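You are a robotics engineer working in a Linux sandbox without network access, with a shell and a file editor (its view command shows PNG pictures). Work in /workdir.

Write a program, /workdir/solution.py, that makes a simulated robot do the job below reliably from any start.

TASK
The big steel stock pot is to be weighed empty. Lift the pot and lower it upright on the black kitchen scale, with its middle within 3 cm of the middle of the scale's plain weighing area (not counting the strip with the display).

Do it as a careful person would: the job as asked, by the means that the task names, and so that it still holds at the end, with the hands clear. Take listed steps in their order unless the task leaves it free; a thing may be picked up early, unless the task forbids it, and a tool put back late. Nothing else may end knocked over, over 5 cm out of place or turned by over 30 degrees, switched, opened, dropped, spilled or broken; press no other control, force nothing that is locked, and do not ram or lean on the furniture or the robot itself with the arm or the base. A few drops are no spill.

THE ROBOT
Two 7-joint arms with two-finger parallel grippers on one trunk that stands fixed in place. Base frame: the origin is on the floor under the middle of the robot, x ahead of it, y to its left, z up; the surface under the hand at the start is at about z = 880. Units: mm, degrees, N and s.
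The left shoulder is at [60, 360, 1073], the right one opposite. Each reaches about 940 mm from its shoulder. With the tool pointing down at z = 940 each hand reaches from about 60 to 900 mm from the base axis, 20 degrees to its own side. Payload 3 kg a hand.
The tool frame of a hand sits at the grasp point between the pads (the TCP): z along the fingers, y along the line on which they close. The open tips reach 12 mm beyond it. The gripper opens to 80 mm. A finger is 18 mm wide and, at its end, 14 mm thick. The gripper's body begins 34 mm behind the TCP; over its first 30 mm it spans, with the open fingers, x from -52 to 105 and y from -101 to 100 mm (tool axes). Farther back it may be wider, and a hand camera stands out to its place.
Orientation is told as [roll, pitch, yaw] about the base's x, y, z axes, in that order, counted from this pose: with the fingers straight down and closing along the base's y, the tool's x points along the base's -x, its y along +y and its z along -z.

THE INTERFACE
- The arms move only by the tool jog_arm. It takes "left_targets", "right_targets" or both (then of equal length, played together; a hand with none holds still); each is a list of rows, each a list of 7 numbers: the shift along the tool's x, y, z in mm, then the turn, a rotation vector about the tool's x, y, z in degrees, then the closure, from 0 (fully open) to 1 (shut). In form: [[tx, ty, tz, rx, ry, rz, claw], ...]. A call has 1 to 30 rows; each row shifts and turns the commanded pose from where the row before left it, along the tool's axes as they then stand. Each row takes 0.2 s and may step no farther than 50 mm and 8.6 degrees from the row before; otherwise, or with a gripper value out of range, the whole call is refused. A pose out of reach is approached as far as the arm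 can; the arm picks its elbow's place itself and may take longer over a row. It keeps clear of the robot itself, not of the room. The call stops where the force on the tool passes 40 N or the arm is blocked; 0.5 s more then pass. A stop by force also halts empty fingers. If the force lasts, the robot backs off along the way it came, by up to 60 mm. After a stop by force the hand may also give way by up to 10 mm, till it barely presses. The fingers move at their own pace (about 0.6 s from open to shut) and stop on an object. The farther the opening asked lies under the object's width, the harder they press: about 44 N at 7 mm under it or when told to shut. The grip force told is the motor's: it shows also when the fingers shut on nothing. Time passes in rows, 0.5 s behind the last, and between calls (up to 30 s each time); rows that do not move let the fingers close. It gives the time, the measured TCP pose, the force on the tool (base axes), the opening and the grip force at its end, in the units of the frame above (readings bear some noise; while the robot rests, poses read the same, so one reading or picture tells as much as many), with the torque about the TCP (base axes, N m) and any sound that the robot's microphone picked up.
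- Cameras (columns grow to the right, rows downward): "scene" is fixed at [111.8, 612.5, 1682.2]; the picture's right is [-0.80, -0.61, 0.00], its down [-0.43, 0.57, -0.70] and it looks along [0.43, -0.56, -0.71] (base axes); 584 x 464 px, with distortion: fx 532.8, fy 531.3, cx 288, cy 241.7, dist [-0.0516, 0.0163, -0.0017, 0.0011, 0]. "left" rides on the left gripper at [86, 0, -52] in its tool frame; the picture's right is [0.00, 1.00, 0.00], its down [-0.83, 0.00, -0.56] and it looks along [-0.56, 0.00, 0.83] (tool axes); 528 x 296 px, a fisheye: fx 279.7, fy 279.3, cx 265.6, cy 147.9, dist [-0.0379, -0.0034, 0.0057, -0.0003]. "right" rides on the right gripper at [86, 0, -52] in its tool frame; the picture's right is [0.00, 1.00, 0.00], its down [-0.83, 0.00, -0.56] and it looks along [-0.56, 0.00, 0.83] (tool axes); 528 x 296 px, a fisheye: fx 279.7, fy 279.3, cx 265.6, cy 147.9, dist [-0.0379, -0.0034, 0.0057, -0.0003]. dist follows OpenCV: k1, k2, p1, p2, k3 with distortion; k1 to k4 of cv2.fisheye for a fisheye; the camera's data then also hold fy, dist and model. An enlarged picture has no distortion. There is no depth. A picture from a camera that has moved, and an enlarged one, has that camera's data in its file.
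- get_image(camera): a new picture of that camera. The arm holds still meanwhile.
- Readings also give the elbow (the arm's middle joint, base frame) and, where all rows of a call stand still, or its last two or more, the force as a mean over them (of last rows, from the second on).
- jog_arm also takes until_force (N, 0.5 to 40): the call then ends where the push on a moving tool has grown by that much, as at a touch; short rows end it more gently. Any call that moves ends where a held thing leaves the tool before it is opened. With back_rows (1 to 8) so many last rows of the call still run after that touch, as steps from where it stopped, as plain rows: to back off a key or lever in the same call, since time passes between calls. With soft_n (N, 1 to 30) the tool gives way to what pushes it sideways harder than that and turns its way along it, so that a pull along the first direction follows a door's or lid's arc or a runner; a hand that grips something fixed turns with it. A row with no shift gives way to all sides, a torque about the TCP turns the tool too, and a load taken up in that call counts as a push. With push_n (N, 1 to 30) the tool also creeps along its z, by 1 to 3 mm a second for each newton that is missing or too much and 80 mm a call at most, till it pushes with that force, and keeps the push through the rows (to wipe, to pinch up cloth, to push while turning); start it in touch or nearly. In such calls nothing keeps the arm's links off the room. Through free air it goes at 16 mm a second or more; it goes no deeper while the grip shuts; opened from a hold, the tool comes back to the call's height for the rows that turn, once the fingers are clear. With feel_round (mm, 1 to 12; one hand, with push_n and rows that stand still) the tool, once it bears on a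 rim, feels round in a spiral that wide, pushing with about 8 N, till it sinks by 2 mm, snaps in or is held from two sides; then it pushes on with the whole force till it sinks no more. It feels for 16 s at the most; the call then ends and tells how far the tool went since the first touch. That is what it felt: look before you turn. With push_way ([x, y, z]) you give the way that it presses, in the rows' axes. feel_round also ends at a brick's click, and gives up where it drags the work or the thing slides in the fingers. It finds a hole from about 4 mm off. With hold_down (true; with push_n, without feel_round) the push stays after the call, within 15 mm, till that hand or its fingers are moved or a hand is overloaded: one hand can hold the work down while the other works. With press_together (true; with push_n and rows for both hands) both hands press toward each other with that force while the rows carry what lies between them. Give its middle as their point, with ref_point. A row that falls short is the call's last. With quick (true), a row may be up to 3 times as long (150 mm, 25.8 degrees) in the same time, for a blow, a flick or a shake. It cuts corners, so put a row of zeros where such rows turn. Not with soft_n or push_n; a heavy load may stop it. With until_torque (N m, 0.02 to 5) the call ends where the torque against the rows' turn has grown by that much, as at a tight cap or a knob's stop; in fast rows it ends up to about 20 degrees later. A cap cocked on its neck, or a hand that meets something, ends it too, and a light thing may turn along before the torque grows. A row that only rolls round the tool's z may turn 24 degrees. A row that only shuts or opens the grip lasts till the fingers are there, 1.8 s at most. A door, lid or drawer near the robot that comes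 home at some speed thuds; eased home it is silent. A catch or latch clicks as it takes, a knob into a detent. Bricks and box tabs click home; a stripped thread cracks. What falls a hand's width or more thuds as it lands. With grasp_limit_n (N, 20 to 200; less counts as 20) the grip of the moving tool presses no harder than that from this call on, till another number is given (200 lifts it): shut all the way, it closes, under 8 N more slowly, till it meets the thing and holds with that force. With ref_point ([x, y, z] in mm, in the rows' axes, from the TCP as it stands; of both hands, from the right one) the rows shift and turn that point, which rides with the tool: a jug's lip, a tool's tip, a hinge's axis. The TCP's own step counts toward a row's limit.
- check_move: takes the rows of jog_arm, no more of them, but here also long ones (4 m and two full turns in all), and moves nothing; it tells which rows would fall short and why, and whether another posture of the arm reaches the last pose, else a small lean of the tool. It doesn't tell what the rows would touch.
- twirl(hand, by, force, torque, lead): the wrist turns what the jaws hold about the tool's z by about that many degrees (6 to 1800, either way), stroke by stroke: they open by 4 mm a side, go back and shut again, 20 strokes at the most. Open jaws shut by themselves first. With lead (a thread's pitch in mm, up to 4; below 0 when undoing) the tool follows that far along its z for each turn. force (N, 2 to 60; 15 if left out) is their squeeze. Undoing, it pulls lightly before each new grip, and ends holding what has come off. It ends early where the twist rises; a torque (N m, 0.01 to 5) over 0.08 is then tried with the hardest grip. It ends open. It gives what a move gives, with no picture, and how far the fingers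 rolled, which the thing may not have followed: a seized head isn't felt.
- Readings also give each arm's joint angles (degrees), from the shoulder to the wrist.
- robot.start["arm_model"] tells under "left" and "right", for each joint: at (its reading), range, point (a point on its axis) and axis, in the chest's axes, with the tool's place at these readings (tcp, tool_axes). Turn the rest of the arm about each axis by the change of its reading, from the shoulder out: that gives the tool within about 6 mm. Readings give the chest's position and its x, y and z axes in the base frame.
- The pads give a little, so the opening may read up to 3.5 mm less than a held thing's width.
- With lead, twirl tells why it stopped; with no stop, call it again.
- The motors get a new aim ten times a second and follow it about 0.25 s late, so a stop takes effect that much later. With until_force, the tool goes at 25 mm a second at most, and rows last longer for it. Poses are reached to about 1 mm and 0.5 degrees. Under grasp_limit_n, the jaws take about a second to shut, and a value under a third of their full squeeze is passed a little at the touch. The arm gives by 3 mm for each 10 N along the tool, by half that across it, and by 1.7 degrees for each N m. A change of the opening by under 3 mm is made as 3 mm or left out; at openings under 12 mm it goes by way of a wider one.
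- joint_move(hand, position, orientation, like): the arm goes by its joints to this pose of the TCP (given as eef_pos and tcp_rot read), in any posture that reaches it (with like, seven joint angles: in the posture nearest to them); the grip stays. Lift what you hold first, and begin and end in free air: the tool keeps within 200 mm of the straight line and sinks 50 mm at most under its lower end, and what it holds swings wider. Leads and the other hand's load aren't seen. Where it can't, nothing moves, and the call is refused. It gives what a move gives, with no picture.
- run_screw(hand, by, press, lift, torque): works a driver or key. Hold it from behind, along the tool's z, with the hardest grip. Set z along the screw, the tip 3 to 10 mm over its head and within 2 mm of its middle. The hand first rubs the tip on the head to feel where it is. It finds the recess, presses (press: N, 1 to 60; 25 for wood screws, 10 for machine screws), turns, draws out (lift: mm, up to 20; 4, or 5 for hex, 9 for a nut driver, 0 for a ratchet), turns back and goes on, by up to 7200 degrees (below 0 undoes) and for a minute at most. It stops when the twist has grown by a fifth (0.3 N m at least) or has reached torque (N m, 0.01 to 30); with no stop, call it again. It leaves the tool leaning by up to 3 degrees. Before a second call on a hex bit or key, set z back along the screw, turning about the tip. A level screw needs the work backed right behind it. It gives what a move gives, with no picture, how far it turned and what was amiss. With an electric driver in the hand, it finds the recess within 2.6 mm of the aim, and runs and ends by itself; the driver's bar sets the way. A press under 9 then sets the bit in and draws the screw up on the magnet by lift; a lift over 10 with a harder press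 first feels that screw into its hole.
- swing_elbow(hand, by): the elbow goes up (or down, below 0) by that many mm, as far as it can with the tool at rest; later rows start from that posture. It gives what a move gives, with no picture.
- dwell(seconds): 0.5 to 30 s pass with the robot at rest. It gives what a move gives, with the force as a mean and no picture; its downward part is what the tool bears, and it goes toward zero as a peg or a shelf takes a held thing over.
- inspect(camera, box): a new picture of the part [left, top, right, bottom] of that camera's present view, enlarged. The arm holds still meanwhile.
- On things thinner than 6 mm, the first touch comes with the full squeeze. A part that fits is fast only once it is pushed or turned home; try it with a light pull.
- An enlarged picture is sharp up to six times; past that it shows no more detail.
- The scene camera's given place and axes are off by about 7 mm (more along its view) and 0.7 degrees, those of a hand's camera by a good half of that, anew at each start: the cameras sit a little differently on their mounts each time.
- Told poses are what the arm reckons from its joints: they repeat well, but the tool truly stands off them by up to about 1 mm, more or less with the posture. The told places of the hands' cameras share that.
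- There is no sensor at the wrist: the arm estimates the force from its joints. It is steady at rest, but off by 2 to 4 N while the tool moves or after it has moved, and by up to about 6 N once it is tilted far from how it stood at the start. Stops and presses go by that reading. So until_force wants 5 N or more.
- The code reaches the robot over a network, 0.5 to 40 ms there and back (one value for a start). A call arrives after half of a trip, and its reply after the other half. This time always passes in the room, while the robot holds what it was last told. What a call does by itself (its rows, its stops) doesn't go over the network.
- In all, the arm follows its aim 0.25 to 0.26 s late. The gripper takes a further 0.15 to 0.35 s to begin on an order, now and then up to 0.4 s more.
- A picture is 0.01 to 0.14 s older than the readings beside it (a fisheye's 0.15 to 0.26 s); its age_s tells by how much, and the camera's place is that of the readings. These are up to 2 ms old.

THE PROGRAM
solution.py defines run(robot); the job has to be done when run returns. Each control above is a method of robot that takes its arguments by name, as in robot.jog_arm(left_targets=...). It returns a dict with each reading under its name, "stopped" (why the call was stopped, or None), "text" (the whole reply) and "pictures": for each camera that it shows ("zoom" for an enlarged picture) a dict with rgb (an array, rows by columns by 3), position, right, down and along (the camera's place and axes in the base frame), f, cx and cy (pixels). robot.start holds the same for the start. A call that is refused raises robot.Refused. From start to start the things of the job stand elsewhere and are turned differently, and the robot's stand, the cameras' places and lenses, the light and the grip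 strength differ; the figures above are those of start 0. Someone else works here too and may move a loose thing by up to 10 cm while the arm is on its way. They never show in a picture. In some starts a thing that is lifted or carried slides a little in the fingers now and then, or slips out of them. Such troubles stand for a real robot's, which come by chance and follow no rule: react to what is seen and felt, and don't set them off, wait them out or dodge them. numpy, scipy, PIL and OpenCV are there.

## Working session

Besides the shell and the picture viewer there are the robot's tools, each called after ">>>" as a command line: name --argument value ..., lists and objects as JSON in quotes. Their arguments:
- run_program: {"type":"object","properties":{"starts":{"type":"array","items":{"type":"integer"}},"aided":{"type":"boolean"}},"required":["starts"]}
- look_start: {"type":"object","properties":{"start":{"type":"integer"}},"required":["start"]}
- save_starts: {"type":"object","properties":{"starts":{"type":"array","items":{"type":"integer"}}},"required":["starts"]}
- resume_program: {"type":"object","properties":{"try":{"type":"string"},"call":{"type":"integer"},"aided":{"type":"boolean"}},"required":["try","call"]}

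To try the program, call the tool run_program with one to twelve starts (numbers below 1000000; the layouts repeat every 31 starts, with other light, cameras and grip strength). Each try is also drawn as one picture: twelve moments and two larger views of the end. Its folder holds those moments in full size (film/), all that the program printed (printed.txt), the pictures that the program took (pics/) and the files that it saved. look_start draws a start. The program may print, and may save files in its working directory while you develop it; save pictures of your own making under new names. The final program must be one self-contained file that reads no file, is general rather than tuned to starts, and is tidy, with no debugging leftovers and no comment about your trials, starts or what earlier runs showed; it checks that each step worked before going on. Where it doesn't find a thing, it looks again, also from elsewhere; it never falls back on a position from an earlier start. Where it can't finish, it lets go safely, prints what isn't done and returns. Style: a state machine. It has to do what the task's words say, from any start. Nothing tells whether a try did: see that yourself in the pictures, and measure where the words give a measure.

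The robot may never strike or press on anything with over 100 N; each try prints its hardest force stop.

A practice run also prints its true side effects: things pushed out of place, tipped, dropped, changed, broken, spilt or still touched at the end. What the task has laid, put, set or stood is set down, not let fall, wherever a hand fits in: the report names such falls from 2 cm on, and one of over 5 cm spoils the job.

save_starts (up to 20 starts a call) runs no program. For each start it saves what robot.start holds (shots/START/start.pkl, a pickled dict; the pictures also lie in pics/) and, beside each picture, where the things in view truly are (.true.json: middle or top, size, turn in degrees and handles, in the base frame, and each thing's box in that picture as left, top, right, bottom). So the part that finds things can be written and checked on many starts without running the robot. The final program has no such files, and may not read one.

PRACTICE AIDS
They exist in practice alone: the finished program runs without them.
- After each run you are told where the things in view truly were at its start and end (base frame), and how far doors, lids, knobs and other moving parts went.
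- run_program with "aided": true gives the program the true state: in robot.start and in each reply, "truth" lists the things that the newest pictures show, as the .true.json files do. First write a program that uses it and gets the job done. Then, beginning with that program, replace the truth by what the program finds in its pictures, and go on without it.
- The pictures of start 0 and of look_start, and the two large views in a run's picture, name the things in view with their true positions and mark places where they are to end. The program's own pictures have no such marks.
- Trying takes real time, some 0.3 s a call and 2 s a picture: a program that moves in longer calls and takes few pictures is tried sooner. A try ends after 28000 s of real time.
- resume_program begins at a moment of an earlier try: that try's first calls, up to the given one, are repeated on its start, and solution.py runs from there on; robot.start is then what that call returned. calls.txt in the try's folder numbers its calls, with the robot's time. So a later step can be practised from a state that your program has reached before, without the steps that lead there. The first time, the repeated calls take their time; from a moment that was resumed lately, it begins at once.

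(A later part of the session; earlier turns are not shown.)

View /workdir/dev/m1.png

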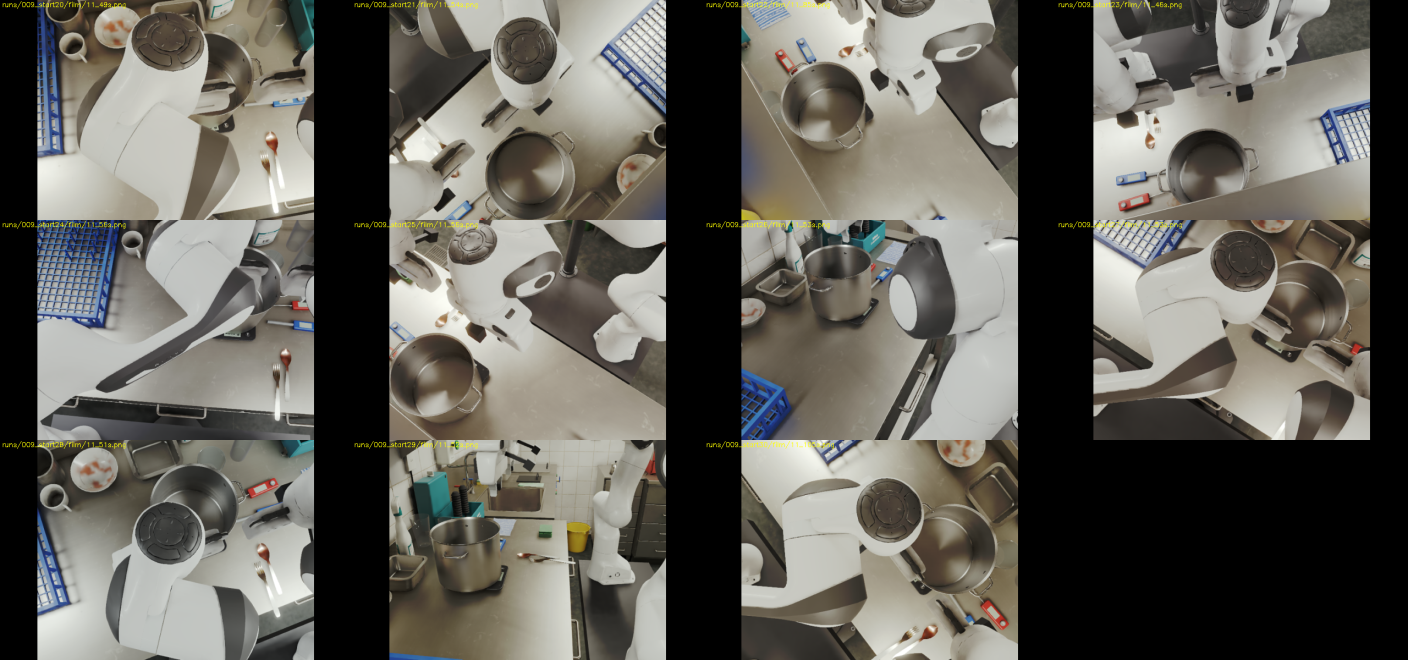

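>>> run_program --starts '[1012,2047,31337,40404,55555,60013,77777,123456,234567,345678,456789,987654]'

```text
start 1012: the program ran to its end; ended at 48 s after 55 calls; force stops 0; side effects: none; picture: runs/012_start1012/film.png
truly, at the start (base frame, mm): stock pot middle [588.0, 144.0, 976.0], turned -90.0 degrees; kitchen scale pan top [598.0, -115.0, 898.0], turned -90.0 degrees; kitchen scale tare button middle [494.0, -170.0, 899.0], slid to -0.0 (shut 0.0, open 2.0); kitchen scale middle [580.0, -115.0, 889.0], turned -90.0 degrees; dessert spoon middle [360.0, -310.0, 887.0], turned 0.0 degrees; hardness meter middle [547.0, -348.0, 889.0], turned -93.0 degrees; fork middle [300.0, -275.0, 886.0], turned 0.0 degrees; beaker middle [750.0, -235.0, 935.0], turned -90.0 degrees; hardness meter power button middle [543.0, -429.0, 902.0], slid to -0.0 (shut 0.0, open 4.0); probe thermometer middle [627.0, -348.0, 889.0], turned -86.0 degrees; probe thermometer power button middle [632.0, -429.0, 902.0], slid to -0.0 (shut 0.0, open 4.0); coffee cup middle [818.0, 278.0, 913.0], turned -148.0 degrees; highball glass middle [780.0, -365.0, 952.0], turned -90.0 degrees; soup bowl middle [875.0, 130.0, 907.0], turned 64.0 degrees; spray bottle trigger middle [932.0, -269.0, 1105.0], turned to -0.0 degrees (shut 0.0, open 20.0)
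truly, at the end (base frame, mm): stock pot middle [605.0, -112.0, 994.0], turned -90.0 degrees; kitchen scale pan top [598.0, -115.0, 898.0], turned -90.0 degrees; kitchen scale tare button middle [494.0, -170.0, 899.0], slid to -0.0 (shut 0.0, open 2.0); dessert spoon middle [360.0, -310.0, 887.0], turned 0.0 degrees; fork middle [300.0, -275.0, 886.0], turned 0.0 degrees; kitchen scale middle [580.0, -115.0, 889.0], turned -90.0 degrees; hardness meter middle [547.0, -348.0, 889.0], turned -93.0 degrees; hardness meter power button middle [543.0, -429.0, 902.0], slid to -0.0 (shut 0.0, open 4.0); probe thermometer middle [627.0, -348.0, 889.0], turned -86.0 degrees; beaker middle [750.0, -235.0, 935.0], turned -90.0 degrees
truly, parts that move: kitchen scale tare button slides from 0 (shut) to 2 (open) mm: -0 at the start, -0 to -0 on the way, -0 at the end; hardness meter power button slides from 0 (shut) to 4 (open) mm: -0 at the start, -0 to -0 on the way, -0 at the end; probe thermometer power button slides from 0 (shut) to 4 (open) mm: -0 at the start, -0 to -0 on the way, -0 at the end; spray bottle trigger turns from 0 (shut) to 20 (open) degrees: -0 at the start, -0 to -0 on the way, -0 at the end; spoon drawer slides from 0 (shut) to 368 (open) mm: 0 at the start, 0 to 0 on the way, 0 at the end
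The pot stands on the scale.

start 2047: the program ran to its end; ended at 51 s after 58 calls; force stops 0; side effects: none; picture: runs/012_start2047/film.png
truly, at the start (base frame, mm): stock pot middle [483.0, 205.0, 976.0], turned -90.0 degrees; kitchen scale pan top [598.0, -86.0, 898.0], turned -90.0 degrees; kitchen scale tare button middle [494.0, -141.0, 899.0], slid to -0.0 (shut 0.0, open 2.0); kitchen scale middle [580.0, -86.0, 889.0], turned -90.0 degrees; dessert spoon middle [360.0, -281.0, 887.0], turned 0.0 degrees; fork middle [300.0, -246.0, 886.0], turned 0.0 degrees; hardness meter middle [547.0, -319.0, 889.0], turned -93.0 degrees; beaker middle [750.0, -206.0, 935.0], turned -90.0 degrees; hardness meter power button middle [543.0, -400.0, 902.0], slid to -0.0 (shut 0.0, open 4.0); probe thermometer middle [627.0, -319.0, 889.0], turned -86.0 degrees; coffee cup middle [818.0, 306.0, 913.0], turned -148.0 degrees; probe thermometer power button middle [632.0, -400.0, 902.0], slid to -0.0 (shut 0.0, open 4.0); highball glass middle [780.0, -336.0, 952.0], turned -90.0 degrees; soup bowl middle [875.0, 159.0, 907.0], turned 64.0 degrees; cutlery pot middle [925.0, 314.0, 945.0], turned -90.0 degrees
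truly, at the end (base frame, mm): stock pot middle [605.0, -82.0, 994.0], turned -90.0 degrees; kitchen scale tare button middle [494.0, -141.0, 899.0], slid to -0.0 (shut 0.0, open 2.0); dessert spoon middle [360.0, -281.0, 887.0], turned 0.0 degrees; fork middle [300.0, -246.0, 886.0], turned 0.0 degrees; kitchen scale middle [580.0, -86.0, 889.0], turned -90.0 degrees; hardness meter middle [547.0, -319.0, 889.0], turned -93.0 degrees; hardness meter power button middle [543.0, -400.0, 902.0], slid to -0.0 (shut 0.0, open 4.0); probe thermometer middle [627.0, -319.0, 889.0], turned -86.0 degrees; beaker middle [750.0, -206.0, 935.0], turned -90.0 degrees
truly, parts that move: kitchen scale tare button slides from 0 (shut) to 2 (open) mm: -0 at the start, -0 to -0 on the way, -0 at the end; hardness meter power button slides from 0 (shut) to 4 (open) mm: -0 at the start, -0 to -0 on the way, -0 at the end; probe thermometer power button slides from 0 (shut) to 4 (open) mm: -0 at the start, -0 to -0 on the way, -0 at the end; spoon drawer slides from 0 (shut) to 368 (open) mm: 0 at the start, 0 to 0 on the way, 0 at the end; fork drawer slides from 0 (shut) to 368 (open) mm: 0 at the start, 0 to 0 on the way, 0 at the end
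The pot stands on the scale.

start 31337: the program ran to its end; ended at 84 s after 88 calls; force stops 0; side effects: none; picture: runs/012_start31337/film.png
truly, at the start (base frame, mm): stock pot middle [493.0, 139.0, 976.0], turned -90.0 degrees; kitchen scale pan top [598.0, -130.0, 898.0], turned -90.0 degrees; kitchen scale tare button middle [494.0, -185.0, 899.0], slid to -0.0 (shut 0.0, open 2.0); kitchen scale middle [580.0, -130.0, 889.0], turned -90.0 degrees; beaker middle [750.0, -250.0, 935.0], turned -90.0 degrees; hardness meter middle [547.0, -363.0, 889.0], turned -93.0 degrees; probe thermometer middle [627.0, -363.0, 889.0], turned -86.0 degrees; dessert spoon middle [360.0, -325.0, 887.0], turned 0.0 degrees; hardness meter power button middle [543.0, -444.0, 902.0], slid to -0.0 (shut 0.0, open 4.0); probe thermometer power button middle [632.0, -444.0, 902.0], slid to -0.0 (shut 0.0, open 4.0); highball glass middle [780.0, -380.0, 952.0], turned -90.0 degrees; fork middle [300.0, -290.0, 886.0], turned 0.0 degrees; spray bottle trigger middle [932.0, -284.0, 1105.0], turned to -0.0 degrees (shut 0.0, open 20.0); coffee cup middle [818.0, 262.0, 913.0], turned -148.0 degrees; spray bottle middle [920.0, -250.0, 1015.0], turned 110.0 degrees; small shallow steel pan middle [860.0, -90.0, 912.0], turned -90.0 degrees
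truly, at the end (base frame, mm): stock pot middle [608.0, -121.0, 994.0], turned -93.0 degrees; kitchen scale pan top [598.0, -130.0, 898.0], turned -90.0 degrees; kitchen scale tare button middle [494.0, -185.0, 899.0], slid to -0.0 (shut 0.0, open 2.0); dessert spoon middle [360.0, -325.0, 887.0], turned 0.0 degrees; fork middle [300.0, -290.0, 886.0], turned 0.0 degrees; kitchen scale middle [580.0, -130.0, 889.0], turned -90.0 degrees; hardness meter middle [547.0, -363.0, 889.0], turned -93.0 degrees; hardness meter power button middle [543.0, -444.0, 902.0], slid to -0.0 (shut 0.0, open 4.0); food tub middle [850.0, 10.0, 1470.0], turned -90.0 degrees; beaker middle [750.0, -250.0, 935.0], turned -90.0 degrees; probe thermometer middle [627.0, -363.0, 889.0], turned -86.0 degrees; probe thermometer power button middle [632.0, -444.0, 902.0], slid to -0.0 (shut 0.0, open 4.0)
truly, parts that move: kitchen scale tare button slides from 0 (shut) to 2 (open) mm: -0 at the start, -0 to -0 on the way, -0 at the end; hardness meter power button slides from 0 (shut) to 4 (open) mm: -0 at the start, -0 to -0 on the way, -0 at the end; probe thermometer power button slides from 0 (shut) to 4 (open) mm: -0 at the start, -0 to -0 on the way, -0 at the end; spray bottle trigger turns from 0 (shut) to 20 (open) degrees: -0 at the start, -0 to -0 on the way, -0 at the end; spoon drawer slides from 0 (shut) to 368 (open) mm: 0 at the start, 0 to 0 on the way, 0 at the end; fork drawer slides from 0 (shut) to 368 (open) mm: 0 at the start, 0 to 0 on the way, 0 at the end
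The pot stands on the scale.

start 40404: the program ran to its end; ended at 51 s after 58 calls; force stops 0; side effects: none; picture: runs/012_start40404/film.png
truly, at the start (base frame, mm): stock pot middle [540.0, 207.0, 976.0], turned -90.0 degrees; kitchen scale pan top [598.0, -82.0, 898.0], turned -90.0 degrees; beaker middle [750.0, -202.0, 935.0], turned -90.0 degrees; kitchen scale middle [580.0, -82.0, 889.0], turned -90.0 degrees; kitchen scale tare button middle [494.0, -137.0, 899.0], slid to -0.0 (shut 0.0, open 2.0); spray bottle trigger middle [932.0, -236.0, 1105.0], turned to -0.0 degrees (shut 0.0, open 20.0); food tub middle [850.0, 60.0, 1470.0], turned -90.0 degrees; highball glass middle [780.0, -332.0, 952.0], turned -90.0 degrees; spray bottle middle [920.0, -202.0, 1015.0], turned 110.0 degrees; hardness meter middle [547.0, -315.0, 889.0], turned -93.0 degrees; probe thermometer middle [627.0, -315.0, 889.0], turned -86.0 degrees; small shallow steel pan middle [860.0, -42.0, 912.0], turned -90.0 degrees; probe thermometer power button middle [632.0, -396.0, 902.0], slid to -0.0 (shut 0.0, open 4.0); hardness meter power button middle [543.0, -396.0, 902.0], slid to -0.0 (shut 0.0, open 4.0); dessert spoon middle [360.0, -277.0, 887.0], turned 0.0 degrees
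truly, at the end (base frame, mm): stock pot middle [606.0, -79.0, 994.0], turned -90.0 degrees; kitchen scale pan top [598.0, -82.0, 898.0], turned -90.0 degrees; kitchen scale tare button middle [494.0, -137.0, 899.0], slid to -0.0 (shut 0.0, open 2.0); dessert spoon middle [360.0, -277.0, 887.0], turned 0.0 degrees; fork middle [300.0, -242.0, 886.0], turned 0.0 degrees; kitchen scale middle [580.0, -82.0, 889.0], turned -90.0 degrees; hardness meter middle [547.0, -315.0, 889.0], turned -93.0 degrees; hardness meter power button middle [543.0, -396.0, 902.0], slid to -0.0 (shut 0.0, open 4.0); food tub middle [850.0, 60.0, 1470.0], turned -90.0 degrees; probe thermometer middle [627.0, -315.0, 889.0], turned -86.0 degrees; beaker middle [750.0, -202.0, 935.0], turned -90.0 degrees; probe thermometer power button middle [632.0, -396.0, 902.0], slid to -0.0 (shut 0.0, open 4.0)
truly, parts that move: kitchen scale tare button slides from 0 (shut) to 2 (open) mm: -0 at the start, -0 to -0 on the way, -0 at the end; spray bottle trigger turns from 0 (shut) to 20 (open) degrees: -0 at the start, -0 to -0 on the way, -0 at the end; probe thermometer power button slides from 0 (shut) to 4 (open) mm: -0 at the start, -0 to -0 on the way, -0 at the end; hardness meter power button slides from 0 (shut) to 4 (open) mm: -0 at the start, -0 to -0 on the way, -0 at the end; spoon drawer slides from 0 (shut) to 368 (open) mm: 0 at the start, 0 to 0 on the way, 0 at the end; fork drawer slides from 0 (shut) to 368 (open) mm: 0 at the start, 0 to 0 on the way, 0 at the end; left glass brush turns from 0 (shut) to 360 (open) degrees: 0 at the start, 0 to 0 on the way, 0 at the end
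The pot stands on the scale.

start 55555: the program ran to its end; ended at 49 s after 55 calls; force stops 0; side effects: none; picture: runs/012_start55555/film.png
truly, at the start (base frame, mm): stock pot middle [491.0, 161.0, 976.0], turned -90.0 degrees; kitchen scale pan top [598.0, -95.0, 898.0], turned -90.0 degrees; beaker middle [750.0, -215.0, 935.0], turned -90.0 degrees; kitchen scale middle [580.0, -95.0, 889.0], turned -90.0 degrees; kitchen scale tare button middle [494.0, -150.0, 899.0], slid to -0.0 (shut 0.0, open 2.0); highball glass middle [780.0, -345.0, 952.0], turned -90.0 degrees; probe thermometer middle [627.0, -328.0, 889.0], turned -86.0 degrees; hardness meter middle [547.0, -328.0, 889.0], turned -93.0 degrees; spray bottle trigger middle [932.0, -249.0, 1105.0], turned to -0.0 degrees (shut 0.0, open 20.0); probe thermometer power button middle [632.0, -409.0, 902.0], slid to -0.0 (shut 0.0, open 4.0); hardness meter power button middle [543.0, -409.0, 902.0], slid to -0.0 (shut 0.0, open 4.0); coffee cup middle [818.0, 297.0, 913.0], turned -148.0 degrees; spray bottle middle [920.0, -215.0, 1015.0], turned 110.0 degrees; dessert spoon middle [360.0, -290.0, 887.0], turned 0.0 degrees; pint glass middle [900.0, -345.0, 955.0], turned -90.0 degrees; small shallow steel pan middle [860.0, -55.0, 912.0], turned -90.0 degrees
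truly, at the end (base frame, mm): stock pot middle [605.0, -94.0, 994.0], turned -90.0 degrees; kitchen scale tare button middle [494.0, -150.0, 899.0], slid to -0.0 (shut 0.0, open 2.0); dessert spoon middle [360.0, -290.0, 887.0], turned 0.0 degrees; fork middle [300.0, -255.0, 886.0], turned 0.0 degrees; kitchen scale middle [580.0, -95.0, 889.0], turned -90.0 degrees; hardness meter middle [547.0, -328.0, 889.0], turned -93.0 degrees; hardness meter power button middle [543.0, -409.0, 902.0], slid to -0.0 (shut 0.0, open 4.0); probe thermometer middle [627.0, -328.0, 889.0], turned -86.0 degrees; beaker middle [750.0, -215.0, 935.0], turned -90.0 degrees; probe thermometer power button middle [632.0, -409.0, 902.0], slid to -0.0 (shut 0.0, open 4.0)
truly, parts that move: kitchen scale tare button slides from 0 (shut) to 2 (open) mm: -0 at the start, -0 to -0 on the way, -0 at the end; spray bottle trigger turns from 0 (shut) to 20 (open) degrees: -0 at the start, -0 to -0 on the way, -0 at the end; probe thermometer power button slides from 0 (shut) to 4 (open) mm: -0 at the start, -0 to -0 on the way, -0 at the end; hardness meter power button slides from 0 (shut) to 4 (open) mm: -0 at the start, -0 to -0 on the way, -0 at the end; spoon drawer slides from 0 (shut) to 368 (open) mm: 0 at the start, 0 to 0 on the way, 0 at the end; fork drawer slides from 0 (shut) to 368 (open) mm: 0 at the start, 0 to 0 on the way, 0 at the end
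The pot stands on the scale.

start 60013: the program ran to its end; ended at 50 s after 56 calls; force stops 0; side effects: none; picture: runs/012_start60013/film.png
truly, at the start (base frame, mm): stock pot middle [621.0, 193.0, 976.0], turned -90.0 degrees; kitchen scale pan top [648.0, -72.0, 898.0], turned -90.0 degrees; kitchen scale tare button middle [544.0, -127.0, 899.0], slid to -0.0 (shut 0.0, open 2.0); dessert spoon middle [410.0, -267.0, 887.0], turned 0.0 degrees; hardness meter middle [597.0, -305.0, 889.0], turned -93.0 degrees; hardness meter power button middle [593.0, -386.0, 902.0], slid to -0.0 (shut 0.0, open 4.0); fork middle [350.0, -232.0, 886.0], turned 0.0 degrees; kitchen scale middle [630.0, -72.0, 889.0], turned -90.0 degrees; probe thermometer middle [677.0, -305.0, 889.0], turned -86.0 degrees; probe thermometer power button middle [682.0, -386.0, 902.0], slid to -0.0 (shut 0.0, open 4.0); beaker middle [800.0, -192.0, 935.0], turned -90.0 degrees; highball glass middle [830.0, -322.0, 952.0], turned -90.0 degrees; coffee cup middle [868.0, 320.0, 913.0], turned -148.0 degrees; sponge middle [390.0, -550.0, 896.0]; spray bottle trigger middle [982.0, -227.0, 1105.0], turned to -0.0 degrees (shut 0.0, open 20.0); soup bowl middle [925.0, 173.0, 907.0], turned 64.0 degrees
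truly, at the end (base frame, mm): stock pot middle [661.0, -70.0, 994.0], turned -90.0 degrees; kitchen scale pan top [648.0, -72.0, 898.0], turned -90.0 degrees; kitchen scale tare button middle [544.0, -127.0, 899.0], slid to -0.0 (shut 0.0, open 2.0); dessert spoon middle [410.0, -267.0, 887.0], turned 0.0 degrees; fork middle [350.0, -232.0, 886.0], turned 0.0 degrees; kitchen scale middle [630.0, -72.0, 889.0], turned -90.0 degrees; hardness meter middle [597.0, -305.0, 889.0], turned -93.0 degrees; hardness meter power button middle [593.0, -386.0, 902.0], slid to -0.0 (shut 0.0, open 4.0); beaker middle [800.0, -192.0, 935.0], turned -90.0 degrees; probe thermometer middle [677.0, -305.0, 889.0], turned -86.0 degrees; probe thermometer power button middle [682.0, -386.0, 902.0], slid to -0.0 (shut 0.0, open 4.0)
truly, parts that move: kitchen scale tare button slides from 0 (shut) to 2 (open) mm: -0 at the start, -0 to -0 on the way, -0 at the end; hardness meter power button slides from 0 (shut) to 4 (open) mm: -0 at the start, -0 to -0 on the way, -0 at the end; probe thermometer power button slides from 0 (shut) to 4 (open) mm: -0 at the start, -0 to -0 on the way, -0 at the end; spray bottle trigger turns from 0 (shut) to 20 (open) degrees: -0 at the start, -0 to -0 on the way, -0 at the end; spoon drawer slides from 0 (shut) to 368 (open) mm: 0 at the start, 0 to 0 on the way, 0 at the end
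The pot stands on the scale.

start 77777: the program ran to its end; ended at 53 s after 64 calls; force stops 0; side effects: none; picture: runs/012_start77777/film.png
truly, at the start (base frame, mm): stock pot middle [357.0, 202.0, 976.0], turned -90.0 degrees; kitchen scale pan top [598.0, -53.0, 898.0], turned -90.0 degrees; kitchen scale tare button middle [494.0, -108.0, 899.0], slid to -0.0 (shut 0.0, open 2.0); kitchen scale middle [580.0, -53.0, 889.0], turned -90.0 degrees; dessert spoon middle [360.0, -248.0, 887.0], turned 0.0 degrees; fork middle [300.0, -213.0, 886.0], turned 0.0 degrees; hardness meter middle [547.0, -286.0, 889.0], turned -93.0 degrees; beaker middle [750.0, -173.0, 935.0], turned -90.0 degrees; hardness meter power button middle [543.0, -367.0, 902.0], slid to -0.0 (shut 0.0, open 4.0); probe thermometer middle [627.0, -286.0, 889.0], turned -86.0 degrees; probe thermometer power button middle [632.0, -367.0, 902.0], slid to -0.0 (shut 0.0, open 4.0); highball glass middle [780.0, -303.0, 952.0], turned -90.0 degrees
truly, at the end (base frame, mm): stock pot middle [604.0, -49.0, 994.0], turned -90.0 degrees; kitchen scale pan top [598.0, -53.0, 898.0], turned -90.0 degrees; kitchen scale tare button middle [494.0, -108.0, 899.0], slid to -0.0 (shut 0.0, open 2.0); dessert spoon middle [360.0, -248.0, 887.0], turned 0.0 degrees; fork middle [300.0, -213.0, 886.0], turned 0.0 degrees; kitchen scale middle [580.0, -53.0, 889.0], turned -90.0 degrees; hardness meter middle [547.0, -286.0, 889.0], turned -93.0 degrees; hardness meter power button middle [543.0, -367.0, 902.0], slid to -0.0 (shut 0.0, open 4.0); probe thermometer middle [627.0, -286.0, 889.0], turned -86.0 degrees; beaker middle [750.0, -173.0, 935.0], turned -90.0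 degrees
truly, parts that move: kitchen scale tare button slides from 0 (shut) to 2 (open) mm: -0 at the start, -0 to -0 on the way, -0 at the end; hardness meter power button slides from 0 (shut) to 4 (open) mm: -0 at the start, -0 to -0 on the way, -0 at the end; probe thermometer power button slides from 0 (shut) to 4 (open) mm: -0 at the start, -0 to -0 on the way, -0 at the end; spoon drawer slides from 0 (shut) to 368 (open) mm: 0 at the start, 0 to 0 on the way, 0 at the end; fork drawer slides from 0 (shut) to 368 (open) mm: 0 at the start, 0 to 0 on the way, 0 at the end
The pot stands on the scale.

start 123456: the program ran to its end; ended at 52 s after 62 calls; force stops 0; side effects: none; picture: runs/012_start123456/film.png
truly, at the start (base frame, mm): stock pot middle [473.0, 252.0, 976.0], turned -90.0 degrees; kitchen scale pan top [598.0, -51.0, 898.0], turned -90.0 degrees; kitchen scale tare button middle [494.0, -106.0, 899.0], slid to -0.0 (shut 0.0, open 2.0); kitchen scale middle [580.0, -51.0, 889.0], turned -90.0 degrees; beaker middle [750.0, -171.0, 935.0], turned -90.0 degrees; dessert spoon middle [360.0, -246.0, 887.0], turned 0.0 degrees; fork middle [300.0, -211.0, 886.0], turned 0.0 degrees; coffee cup middle [818.0, 341.0, 913.0], turned -148.0 degrees; hardness meter middle [547.0, -284.0, 889.0], turned -93.0 degrees; hardness meter power button middle [543.0, -365.0, 902.0], slid to -0.0 (shut 0.0, open 4.0); probe thermometer middle [627.0, -284.0, 889.0], turned -86.0 degrees; probe thermometer power button middle [632.0, -365.0, 902.0], slid to -0.0 (shut 0.0, open 4.0); soup bowl middle [875.0, 194.0, 907.0], turned 64.0 degrees
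truly, at the end (base frame, mm): stock pot middle [609.0, -50.0, 994.0], turned -90.0 degrees; kitchen scale pan top [598.0, -51.0, 898.0], turned -90.0 degrees; kitchen scale tare button middle [494.0, -106.0, 899.0], slid to -0.0 (shut 0.0, open 2.0); dessert spoon middle [360.0, -246.0, 887.0], turned 0.0 degrees; fork middle [300.0, -211.0, 886.0], turned 0.0 degrees; kitchen scale middle [580.0, -51.0, 889.0], turned -90.0 degrees; hardness meter middle [547.0, -284.0, 889.0], turned -93.0 degrees; hardness meter power button middle [543.0, -365.0, 902.0], slid to -0.0 (shut 0.0, open 4.0); probe thermometer middle [627.0, -284.0, 889.0], turned -86.0 degrees; beaker middle [750.0, -171.0, 935.0], turned -90.0 degrees; probe thermometer power button middle [632.0, -365.0, 902.0], slid to -0.0 (shut 0.0, open 4.0)
truly, parts that move: kitchen scale tare button slides from 0 (shut) to 2 (open) mm: -0 at the start, -0 to -0 on the way, -0 at the end; hardness meter power button slides from 0 (shut) to 4 (open) mm: -0 at the start, -0 to -0 on the way, -0 at the end; probe thermometer power button slides from 0 (shut) to 4 (open) mm: -0 at the start, -0 to -0 on the way, -0 at the end; spoon drawer slides from 0 (shut) to 368 (open) mm: 0 at the start, 0 to 0 on the way, 0 at the end; fork drawer slides from 0 (shut) to 368 (open) mm: 0 at the start, 0 to 0 on the way, 0 at the end
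The pot stands on the scale.

start 234567: the program ran to its end; ended at 60 s after 69 calls; force stops 0; side effects: none; picture: runs/012_start234567/film.png
truly, at the start (base frame, mm): stock pot middle [570.0, 228.0, 976.0], turned -90.0 degrees; kitchen scale pan top [598.0, -48.0, 898.0], turned -90.0 degrees; kitchen scale tare button middle [494.0, -103.0, 899.0], slid to -0.0 (shut 0.0, open 2.0); kitchen scale middle [580.0, -48.0, 889.0], turned -90.0 degrees; dessert spoon middle [360.0, -243.0, 887.0], turned 0.0 degrees; fork middle [300.0, -208.0, 886.0], turned 0.0 degrees; beaker middle [750.0, -168.0, 935.0], turned -90.0 degrees; hardness meter middle [547.0, -281.0, 889.0], turned -93.0 degrees; hardness meter power button middle [543.0, -362.0, 902.0], slid to -0.0 (shut 0.0, open 4.0); probe thermometer middle [627.0, -281.0, 889.0], turned -86.0 degrees; coffee cup middle [818.0, 345.0, 913.0], turned -148.0 degrees; probe thermometer power button middle [632.0, -362.0, 902.0], slid to -0.0 (shut 0.0, open 4.0); highball glass middle [780.0, -298.0, 952.0], turned -90.0 degrees; cutlery pot middle [925.0, 352.0, 945.0], turned -90.0 degrees; small shallow steel pan middle [860.0, -8.0, 912.0], turned -90.0 degrees; spray bottle trigger middle [932.0, -203.0, 1105.0], turned to -0.0 degrees (shut 0.0, open 20.0)
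truly, at the end (base frame, mm): stock pot middle [606.0, -43.0, 994.0], turned -90.0 degrees; kitchen scale pan top [598.0, -48.0, 898.0], turned -90.0 degrees; kitchen scale tare button middle [494.0, -103.0, 899.0], slid to -0.0 (shut 0.0, open 2.0); dessert spoon middle [360.0, -243.0, 887.0], turned 0.0 degrees; fork middle [300.0, -208.0, 886.0], turned 0.0 degrees; kitchen scale middle [580.0, -48.0, 889.0], turned -90.0 degrees; hardness meter middle [547.0, -281.0, 889.0], turned -93.0 degrees; hardness meter power button middle [543.0, -362.0, 902.0], slid to -0.0 (shut 0.0, open 4.0); food tub middle [850.0, 110.0, 1470.0], turned -90.0 degrees; probe thermometer middle [627.0, -281.0, 889.0], turned -86.0 degrees; beaker middle [750.0, -168.0, 935.0], turned -90.0 degrees
truly, parts that move: kitchen scale tare button slides from 0 (shut) to 2 (open) mm: -0 at the start, -0 to -0 on the way, -0 at the end; hardness meter power button slides from 0 (shut) to 4 (open) mm: -0 at the start, -0 to -0 on the way, -0 at the end; probe thermometer power button slides from 0 (shut) to 4 (open) mm: -0 at the start, -0 to -0 on the way, -0 at the end; spray bottle trigger turns from 0 (shut) to 20 (open) degrees: -0 at the start, -0 to -0 on the way, -0 at the end; spoon drawer slides from 0 (shut) to 368 (open) mm: 0 at the start, 0 to 0 on the way, 0 at the end; fork drawer slides from 0 (shut) to 368 (open) mm: 0 at the start, 0 to 0 on the way, 0 at the end; left glass brush turns from 0 (shut) to 360 (open) degrees: 0 at the start, 0 to 0 on the way, 0 at the end
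The pot stands on the scale.

start 345678: the program ran to its end; ended at 52 s after 56 calls; force stops 0; side effects: none; picture: runs/012_start345678/film.png
truly, at the start (base frame, mm): stock pot middle [621.0, 193.0, 976.0], turned -90.0 degrees; kitchen scale pan top [648.0, -72.0, 898.0], turned -90.0 degrees; kitchen scale tare button middle [544.0, -127.0, 899.0], slid to -0.0 (shut 0.0, open 2.0); dessert spoon middle [410.0, -267.0, 887.0], turned 0.0 degrees; kitchen scale middle [630.0, -72.0, 889.0], turned -90.0 degrees; fork middle [350.0, -232.0, 886.0], turned 0.0 degrees; hardness meter middle [597.0, -305.0, 889.0], turned -93.0 degrees; hardness meter power button middle [593.0, -386.0, 902.0], slid to -0.0 (shut 0.0, open 4.0); beaker middle [800.0, -192.0, 935.0], turned -90.0 degrees; probe thermometer middle [677.0, -305.0, 889.0], turned -86.0 degrees; probe thermometer power button middle [682.0, -386.0, 902.0], slid to -0.0 (shut 0.0, open 4.0); highball glass middle [830.0, -322.0, 952.0], turned -90.0 degrees; coffee cup middle [868.0, 320.0, 913.0], turned -148.0 degrees
truly, at the end (base frame, mm): stock pot middle [656.0, -68.0, 994.0], turned -90.0 degrees; kitchen scale pan top [648.0, -72.0, 898.0], turned -90.0 degrees; kitchen scale tare button middle [544.0, -127.0, 899.0], slid to -0.0 (shut 0.0, open 2.0); dessert spoon middle [410.0, -267.0, 887.0], turned 0.0 degrees; fork middle [350.0, -232.0, 886.0], turned 0.0 degrees; kitchen scale middle [630.0, -72.0, 889.0], turned -90.0 degrees; hardness meter middle [597.0, -305.0, 889.0], turned -93.0 degrees; hardness meter power button middle [593.0, -386.0, 902.0], slid to -0.0 (shut 0.0, open 4.0); beaker middle [800.0, -192.0, 935.0], turned -90.0 degrees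; probe thermometer middle [677.0, -305.0, 889.0], turned -86.0 degrees; probe thermometer power button middle [682.0, -386.0, 902.0], slid to -0.0 (shut 0.0, open 4.0)
truly, parts that move: kitchen scale tare button slides from 0 (shut) to 2 (open) mm: -0 at the start, -0 to -0 on the way, -0 at the end; hardness meter power button slides from 0 (shut) to 4 (open) mm: -0 at the start, -0 to -0 on the way, -0 at the end; probe thermometer power button slides from 0 (shut) to 4 (open) mm: -0 at the start, -0 to -0 on the way, -0 at the end; spoon drawer slides from 0 (shut) to 368 (open) mm: 0 at the start, 0 to 0 on the way, 0 at the end
The pot stands on the scale.

start 456789: the program ran to its end; ended at 55 s after 67 calls; force stops 0; side effects: none; picture: runs/012_start456789/film.png
truly, at the start (base frame, mm): stock pot middle [395.0, 279.0, 976.0], turned -90.0 degrees; kitchen scale pan top [648.0, -6.0, 898.0], turned -90.0 degrees; kitchen scale tare button middle [544.0, -61.0, 899.0], slid to -0.0 (shut 0.0, open 2.0); kitchen scale middle [630.0, -6.0, 889.0], turned -90.0 degrees; beaker middle [800.0, -126.0, 935.0], turned -90.0 degrees; dessert spoon middle [410.0, -201.0, 887.0], turned 0.0 degrees; fork middle [350.0, -166.0, 886.0], turned 0.0 degrees; hardness meter middle [597.0, -239.0, 889.0], turned -93.0 degrees; probe thermometer middle [677.0, -239.0, 889.0], turned -86.0 degrees; hardness meter power button middle [593.0, -320.0, 902.0], slid to -0.0 (shut 0.0, open 4.0); probe thermometer power button middle [682.0, -320.0, 902.0], slid to -0.0 (shut 0.0, open 4.0); highball glass middle [830.0, -256.0, 952.0], turned -90.0 degrees; spray bottle trigger middle [982.0, -161.0, 1105.0], turned to -0.0 degrees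 (shut 0.0, open 20.0); small shallow steel pan middle [910.0, 34.0, 912.0], turned -90.0 degrees
truly, at the end (base frame, mm): stock pot middle [658.0, 0.0, 994.0], turned -90.0 degrees; kitchen scale tare button middle [544.0, -61.0, 899.0], slid to -0.0 (shut 0.0, open 2.0); dessert spoon middle [410.0, -201.0, 887.0], turned 0.0 degrees; fork middle [350.0, -166.0, 886.0], turned 0.0 degrees; kitchen scale middle [630.0, -6.0, 889.0], turned -90.0 degrees; hardness meter middle [597.0, -239.0, 889.0], turned -93.0 degrees; hardness meter power button middle [593.0, -320.0, 902.0], slid to -0.0 (shut 0.0, open 4.0); beaker middle [800.0, -126.0, 935.0], turned -90.0 degrees; probe thermometer middle [677.0, -239.0, 889.0], turned -86.0 degrees; probe thermometer power button middle [682.0, -320.0, 902.0], slid to -0.0 (shut 0.0, open 4.0)
truly, parts that move: kitchen scale tare button slides from 0 (shut) to 2 (open) mm: -0 at the start, -0 to -0 on the way, -0 at the end; hardness meter power button slides from 0 (shut) to 4 (open) mm: -0 at the start, -0 to -0 on the way, -0 at the end; probe thermometer power button slides from 0 (shut) to 4 (open) mm: -0 at the start, -0 to -0 on the way, -0 at the end; spray bottle trigger turns from 0 (shut) to 20 (open) degrees: -0 at the start, -0 to -0 on the way, -0 at the end; spoon drawer slides from 0 (shut) to 368 (open) mm: 0 at the start, 0 to 0 on the way, 0 at the end; fork drawer slides from 0 (shut) to 368 (open) mm: 0 at the start, 0 to 0 on the way, 0 at the end
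The pot stands on the scale.

start 987654: the program ran to its end; ended at 173 s after 173 calls; force stops 0; side effects: none; picture: runs/012_start987654/film.png
truly, at the start (base frame, mm): stock pot middle [453.0, 273.0, 976.0], turned -90.0 degrees; kitchen scale pan top [598.0, -33.0, 898.0], turned -90.0 degrees; kitchen scale tare button middle [494.0, -88.0, 899.0], slid to -0.0 (shut 0.0, open 2.0); kitchen scale middle [580.0, -33.0, 889.0], turned -90.0 degrees; beaker middle [750.0, -153.0, 935.0], turned -90.0 degrees; hardness meter middle [547.0, -266.0, 889.0], turned -93.0 degrees; dessert spoon middle [360.0, -228.0, 887.0], turned 0.0 degrees; spray bottle trigger middle [932.0, -187.0, 1105.0], turned to -0.0 degrees (shut 0.0, open 20.0); probe thermometer middle [627.0, -266.0, 889.0], turned -86.0 degrees; highball glass middle [780.0, -283.0, 952.0], turned -90.0 degrees; hardness meter power button middle [543.0, -347.0, 902.0], slid to -0.0 (shut 0.0, open 4.0); fork middle [300.0, -193.0, 886.0], turned 0.0 degrees; probe thermometer power button middle [632.0, -347.0, 902.0], slid to -0.0 (shut 0.0, open 4.0); coffee cup middle [818.0, 360.0, 913.0], turned -148.0 degrees
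truly, at the end (base frame, mm): stock pot middle [611.0, -32.0, 994.0], turned -93.0 degrees; kitchen scale tare button middle [494.0, -88.0, 899.0], slid to -0.0 (shut 0.0, open 2.0); dessert spoon middle [360.0, -228.0, 887.0], turned 0.0 degrees; fork middle [300.0, -193.0, 886.0], turned 0.0 degrees; kitchen scale middle [580.0, -33.0, 889.0], turned -90.0 degrees; hardness meter middle [547.0, -266.0, 889.0], turned -93.0 degrees; hardness meter power button middle [543.0, -347.0, 902.0], slid to -0.0 (shut 0.0, open 4.0); beaker middle [750.0, -153.0, 935.0], turned -90.0 degrees; probe thermometer middle [627.0, -266.0, 889.0], turned -86.0 degrees; probe thermometer power button middle [632.0, -347.0, 902.0], slid to -0.0 (shut 0.0, open 4.0)
truly, parts that move: kitchen scale tare button slides from 0 (shut) to 2 (open) mm: -0 at the start, -0 to -0 on the way, -0 at the end; spray bottle trigger turns from 0 (shut) to 20 (open) degrees: -0 at the start, -0 to -0 on the way, -0 at the end; hardness meter power button slides from 0 (shut) to 4 (open) mm: -0 at the start, -0 to -0 on the way, -0 at the end; probe thermometer power button slides from 0 (shut) to 4 (open) mm: -0 at the start, -0 to -0 on the way, -0 at the end; spoon drawer slides from 0 (shut) to 368 (open) mm: 0 at the start, 0 to 0 on the way, 0 at the end; fork drawer slides from 0 (shut) to 368 (open) mm: 0 at the start, 0 to 0 on the way, 0 at the end
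The pot stands on the scale.
```

```bash
cd /workdir && for s in 987654 31337; do grep -v get_image runs/012_start$s/calls.txt | tr '\n' ';' | sed 's/ jog_arm//g; s/ s;/;/g'; echo; echo; done
```

```text
1 2.4;4 7.4;7 9.4;8 11.4;9 12.7;12 14.2;13 16.1;16 18.8;17 20.2;20 22.4;21 23.5;22 24.9;23 26.0;26 28.0;29 29.8;32 32.1;33 33.2;34 34.4;35 35.5;36 36.6;37 37.8;38 39.3;39 40.8;40 42.0;41 43.7;42 45.0;43 47.0;46 49.6;47 51.0;50 53.2;51 54.4;52 55.7;53 56.8;56 58.8;59 60.9;60 62.0;61 63.1;62 64.2;63 65.4;64 66.5;65 67.6;66 68.8;67 69.9;68 71.0;69 72.2;70 73.3;71 74.4;72 76.4;73 77.9;74 79.0;75 80.8;76 82.1;77 84.0;80 86.7;81 88.0;84 90.3;85 91.6;86 93.0;87 94.1;90 95.6;91 97.0;92 98.0;93 99.1;94 100.3;95 101.4;96 102.5;97 103.7;98 104.8;99 105.9;100 107.0;101 108.2;102 109.3;103 110.4;104 111.6;105 112.7;106 113.8;107 115.0;108 116.1;109 117.2;110 118.3;111 119.5;112 121.9;113 123.4;114 124.5;115 126.2;116 127.6;117 129.5;120 132.2;121 133.5;124 135.8;125 136.9;126 138.2;127 139.4;130 141.4;133 143.1;136 144.8;139 146.6;142 148.3;145 150.0;148 151.8;151 153.5;154 155.2;157 157.0;160 158.7;163 160.8;164 162.0;165 163.1;166 165.3;167 166.8;168 167.9;169 169.7;170 171.0;171 172.9;

1 2.9;4 7.7;7 9.6;8 11.5;9 12.8;12 15.0;13 16.1;14 17.4;15 18.3;18 19.8;19 21.1;20 23.8;21 24.9;22 26.0;23 27.1;24 29.0;25 30.5;26 31.7;27 33.4;28 34.7;29 36.6;32 39.2;33 40.5;36 42.7;37 44.0;38 45.3;39 46.9;42 48.8;45 50.5;48 52.1;51 53.8;54 55.2;57 56.9;60 58.5;63 60.2;66 61.8;69 63.5;72 65.2;73 66.3;74 67.4;75 68.5;76 69.7;77 70.8;78 71.9;79 73.0;80 74.1;81 76.0;82 77.5;83 78.7;84 80.4;85 81.7;86 83.6;
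```

View /workdir/runs/012_start987654/film.png

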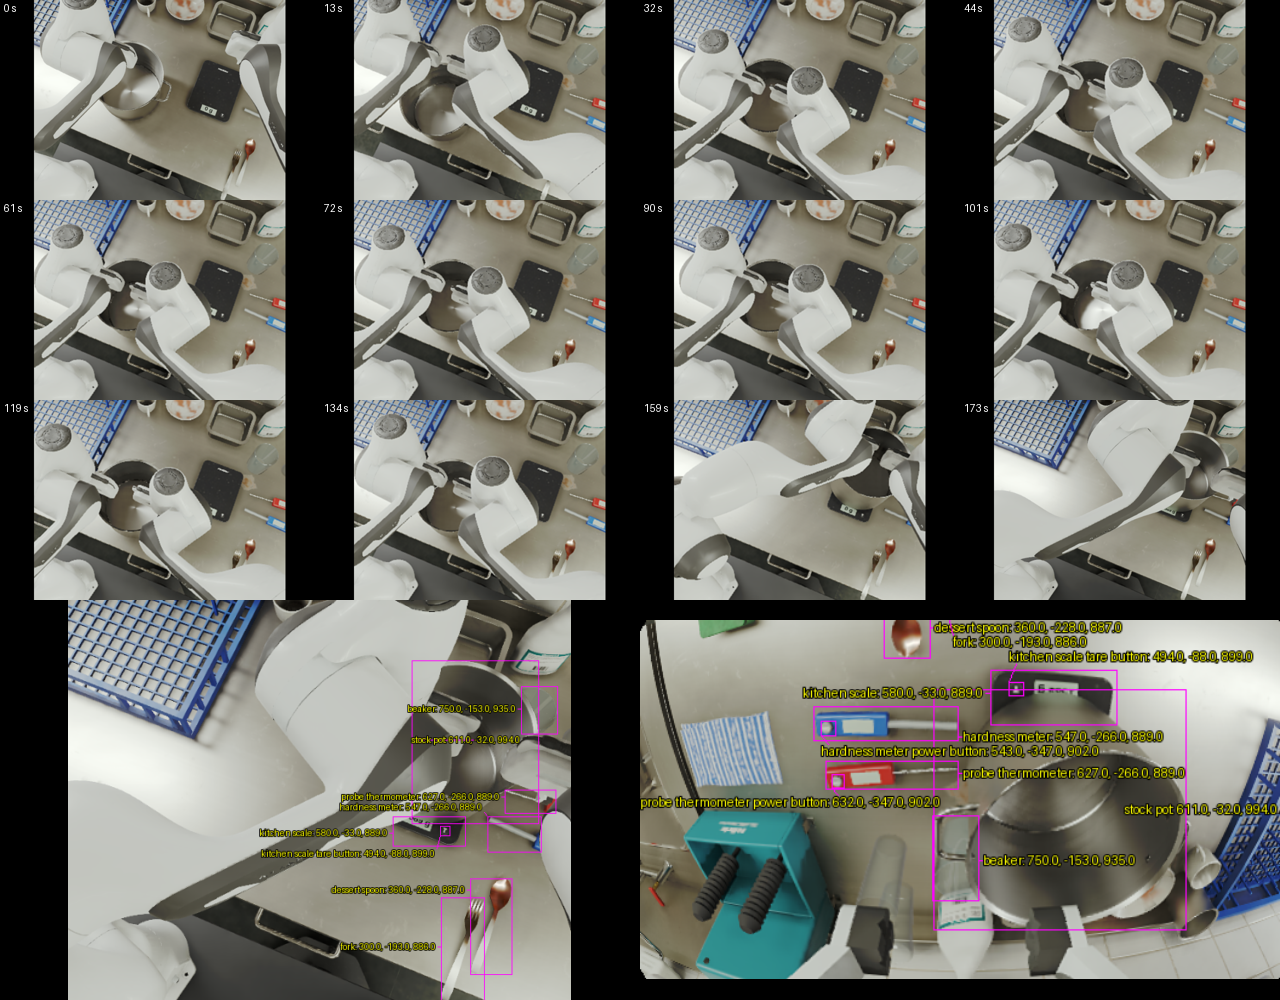

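```bash
cd /workdir && cmp solution.py dev/final_v1.py && cat > solution.py <<'E'
def run(robot):
    s = robot.start
    print(s["stopped"])
    for h in ("left", "right"):
        print(h, *[s[f"{h}_{k}"] for k in ("eef_pos", "contact_force", "width")])
E
```

```text
(no output)
```

>>> resume_program --try "012_start987654" --call 90

```text
start 987654: the program ran to its end; ended at 96 s after 0 calls; force stops 0; side effects: soup pot is still touched; picture: runs/013_start987654/film.png
truly, at the start (base frame, mm): stock pot middle [453.0, 273.0, 976.0], turned -90.0 degrees; kitchen scale pan top [598.0, -33.0, 898.0], turned -90.0 degrees; kitchen scale tare button middle [494.0, -88.0, 899.0], slid to -0.0 (shut 0.0, open 2.0); kitchen scale middle [580.0, -33.0, 889.0], turned -90.0 degrees; beaker middle [750.0, -153.0, 935.0], turned -90.0 degrees; hardness meter middle [547.0, -266.0, 889.0], turned -93.0 degrees; dessert spoon middle [360.0, -228.0, 887.0], turned 0.0 degrees; spray bottle trigger middle [932.0, -187.0, 1105.0], turned to -0.0 degrees (shut 0.0, open 20.0); probe thermometer middle [627.0, -266.0, 889.0], turned -86.0 degrees; highball glass middle [780.0, -283.0, 952.0], turned -90.0 degrees; hardness meter power button middle [543.0, -347.0, 902.0], slid to -0.0 (shut 0.0, open 4.0); fork middle [300.0, -193.0, 886.0], turned 0.0 degrees; probe thermometer power button middle [632.0, -347.0, 902.0], slid to -0.0 (shut 0.0, open 4.0); coffee cup middle [818.0, 360.0, 913.0], turned -148.0 degrees
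truly, at the end (base frame, mm): stock pot middle [397.0, 213.0, 997.0], turned -93.0 degrees; kitchen scale pan top [598.0, -33.0, 898.0], turned -90.0 degrees; kitchen scale tare button middle [494.0, -88.0, 899.0], slid to -0.0 (shut 0.0, open 2.0); kitchen scale middle [580.0, -33.0, 889.0], turned -90.0 degrees; spoon drawer middle [396.0, 100.0, 737.0], slid to 0.0 (shut 0.0, open 368.0); fork middle [300.0, -193.0, 886.0], turned 0.0 degrees; dessert spoon middle [360.0, -228.0, 887.0], turned 0.0 degrees; fork drawer middle [396.0, 593.0, 737.0], slid to 0.0 (shut 0.0, open 368.0)
truly, parts that move: kitchen scale tare button slides from 0 (shut) to 2 (open) mm: -0 at the start, -0 to -0 on the way, -0 at the end; spray bottle trigger turns from 0 (shut) to 20 (open) degrees: -0 at the start, -0 to -0 on the way, -0 at the end; hardness meter power button slides from 0 (shut) to 4 (open) mm: -0 at the start, -0 to -0 on the way, -0 at the end; probe thermometer power button slides from 0 (shut) to 4 (open) mm: -0 at the start, -0 to -0 on the way, -0 at the end; spoon drawer slides from 0 (shut) to 368 (open) mm: 0 at the start, 0 to 0 on the way, 0 at the end; fork drawer slides from 0 (shut) to 368 (open) mm: 0 at the start, 0 to 0 on the way, 0 at the end
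stopped in row 6 (left hand): the held thing left the tool; the commanded pose is now the measured one
left [401.2, 347.6, 1093.2] [1.1, 0.0, 0.8] 0.0
right [392.5, 116.0, 1093.1] [-3.0, -0.4, -9.6] 8.1
```

>>> resume_program --try "012_start31337" --call 18

```text
start 31337: the program ran to its end; ended at 20 s after 0 calls; force stops 0; side effects: soup pot is still touched; picture: runs/014_start31337/film.png
truly, at the start (base frame, mm): stock pot middle [493.0, 139.0, 976.0], turned -90.0 degrees; kitchen scale pan top [598.0, -130.0, 898.0], turned -90.0 degrees; kitchen scale tare button middle [494.0, -185.0, 899.0], slid to -0.0 (shut 0.0, open 2.0); kitchen scale middle [580.0, -130.0, 889.0], turned -90.0 degrees; beaker middle [750.0, -250.0, 935.0], turned -90.0 degrees; hardness meter middle [547.0, -363.0, 889.0], turned -93.0 degrees; probe thermometer middle [627.0, -363.0, 889.0], turned -86.0 degrees; dessert spoon middle [360.0, -325.0, 887.0], turned 0.0 degrees; hardness meter power button middle [543.0, -444.0, 902.0], slid to -0.0 (shut 0.0, open 4.0); probe thermometer power button middle [632.0, -444.0, 902.0], slid to -0.0 (shut 0.0, open 4.0); highball glass middle [780.0, -380.0, 952.0], turned -90.0 degrees; fork middle [300.0, -290.0, 886.0], turned 0.0 degrees; spray bottle trigger middle [932.0, -284.0, 1105.0], turned to -0.0 degrees (shut 0.0, open 20.0); coffee cup middle [818.0, 262.0, 913.0], turned -148.0 degrees; spray bottle middle [920.0, -250.0, 1015.0], turned 110.0 degrees; small shallow steel pan middle [860.0, -90.0, 912.0], turned -90.0 degrees
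truly, at the end (base frame, mm): stock pot middle [503.0, 119.0, 996.0], turned -95.0 degrees; kitchen scale pan top [598.0, -130.0, 898.0], turned -90.0 degrees; kitchen scale middle [580.0, -130.0, 889.0], turned -90.0 degrees; kitchen scale tare button middle [494.0, -185.0, 899.0], slid to -0.0 (shut 0.0, open 2.0); coffee cup middle [818.0, 262.0, 913.0], turned -148.0 degrees; beaker middle [750.0, -250.0, 935.0], turned -90.0 degrees; fork middle [300.0, -290.0, 886.0], turned 0.0 degrees; dessert spoon middle [360.0, -325.0, 887.0], turned 0.0 degrees; small shallow steel pan middle [860.0, -90.0, 912.0], turned -90.0 degrees; soup bowl middle [875.0, 115.0, 907.0], turned 64.0 degrees
truly, parts that move: kitchen scale tare button slides from 0 (shut) to 2 (open) mm: -0 at the start, -0 to -0 on the way, -0 at the end; hardness meter power button slides from 0 (shut) to 4 (open) mm: -0 at the start, -0 to -0 on the way, -0 at the end; probe thermometer power button slides from 0 (shut) to 4 (open) mm: -0 at the start, -0 to -0 on the way, -0 at the end; spray bottle trigger turns from 0 (shut) to 20 (open) degrees: -0 at the start, -0 to -0 on the way, -0 at the end
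stopped in row 6 (left hand): the held thing left the tool; the commanded pose is now the measured one
left [495.0, 253.0, 1093.0] [0.3, 0.1, 0.4] 0.0
right [498.4, 21.4, 1091.9] [-0.7, 0.5, -12.5] 7.3
```

```bash
cd /workdir && cp dev/final_v1.py solution.py && cmp solution.py runs/012_start987654/solution.py && cmp solution.py runs/009_start20/solution.py && python -c "import solution; print('final in place', solution.run)" && rm -rf __pycache__ && wc -l solution.py && head -12 solution.py
```

```text
final in place <function run at 0x7f262db1c5e0>
710 solution.py
"""Lifts the stock pot by its rim with both hands and sets it on the kitchen scale.

The hand cameras find the pot by its rim and the scale by its outline and display. The states run
SURVEY, INSPECT, APPROACH, GRIP, LIFT, CARRY, SET_DOWN, LET_GO and back to INSPECT, which either finds
the job done or starts another round from wherever the pot now stands.

Lengths are in mm and forces in N, in the robot's base frame.
"""
from dataclasses import dataclass, replace
from enum import Enum, auto

import cv2
```

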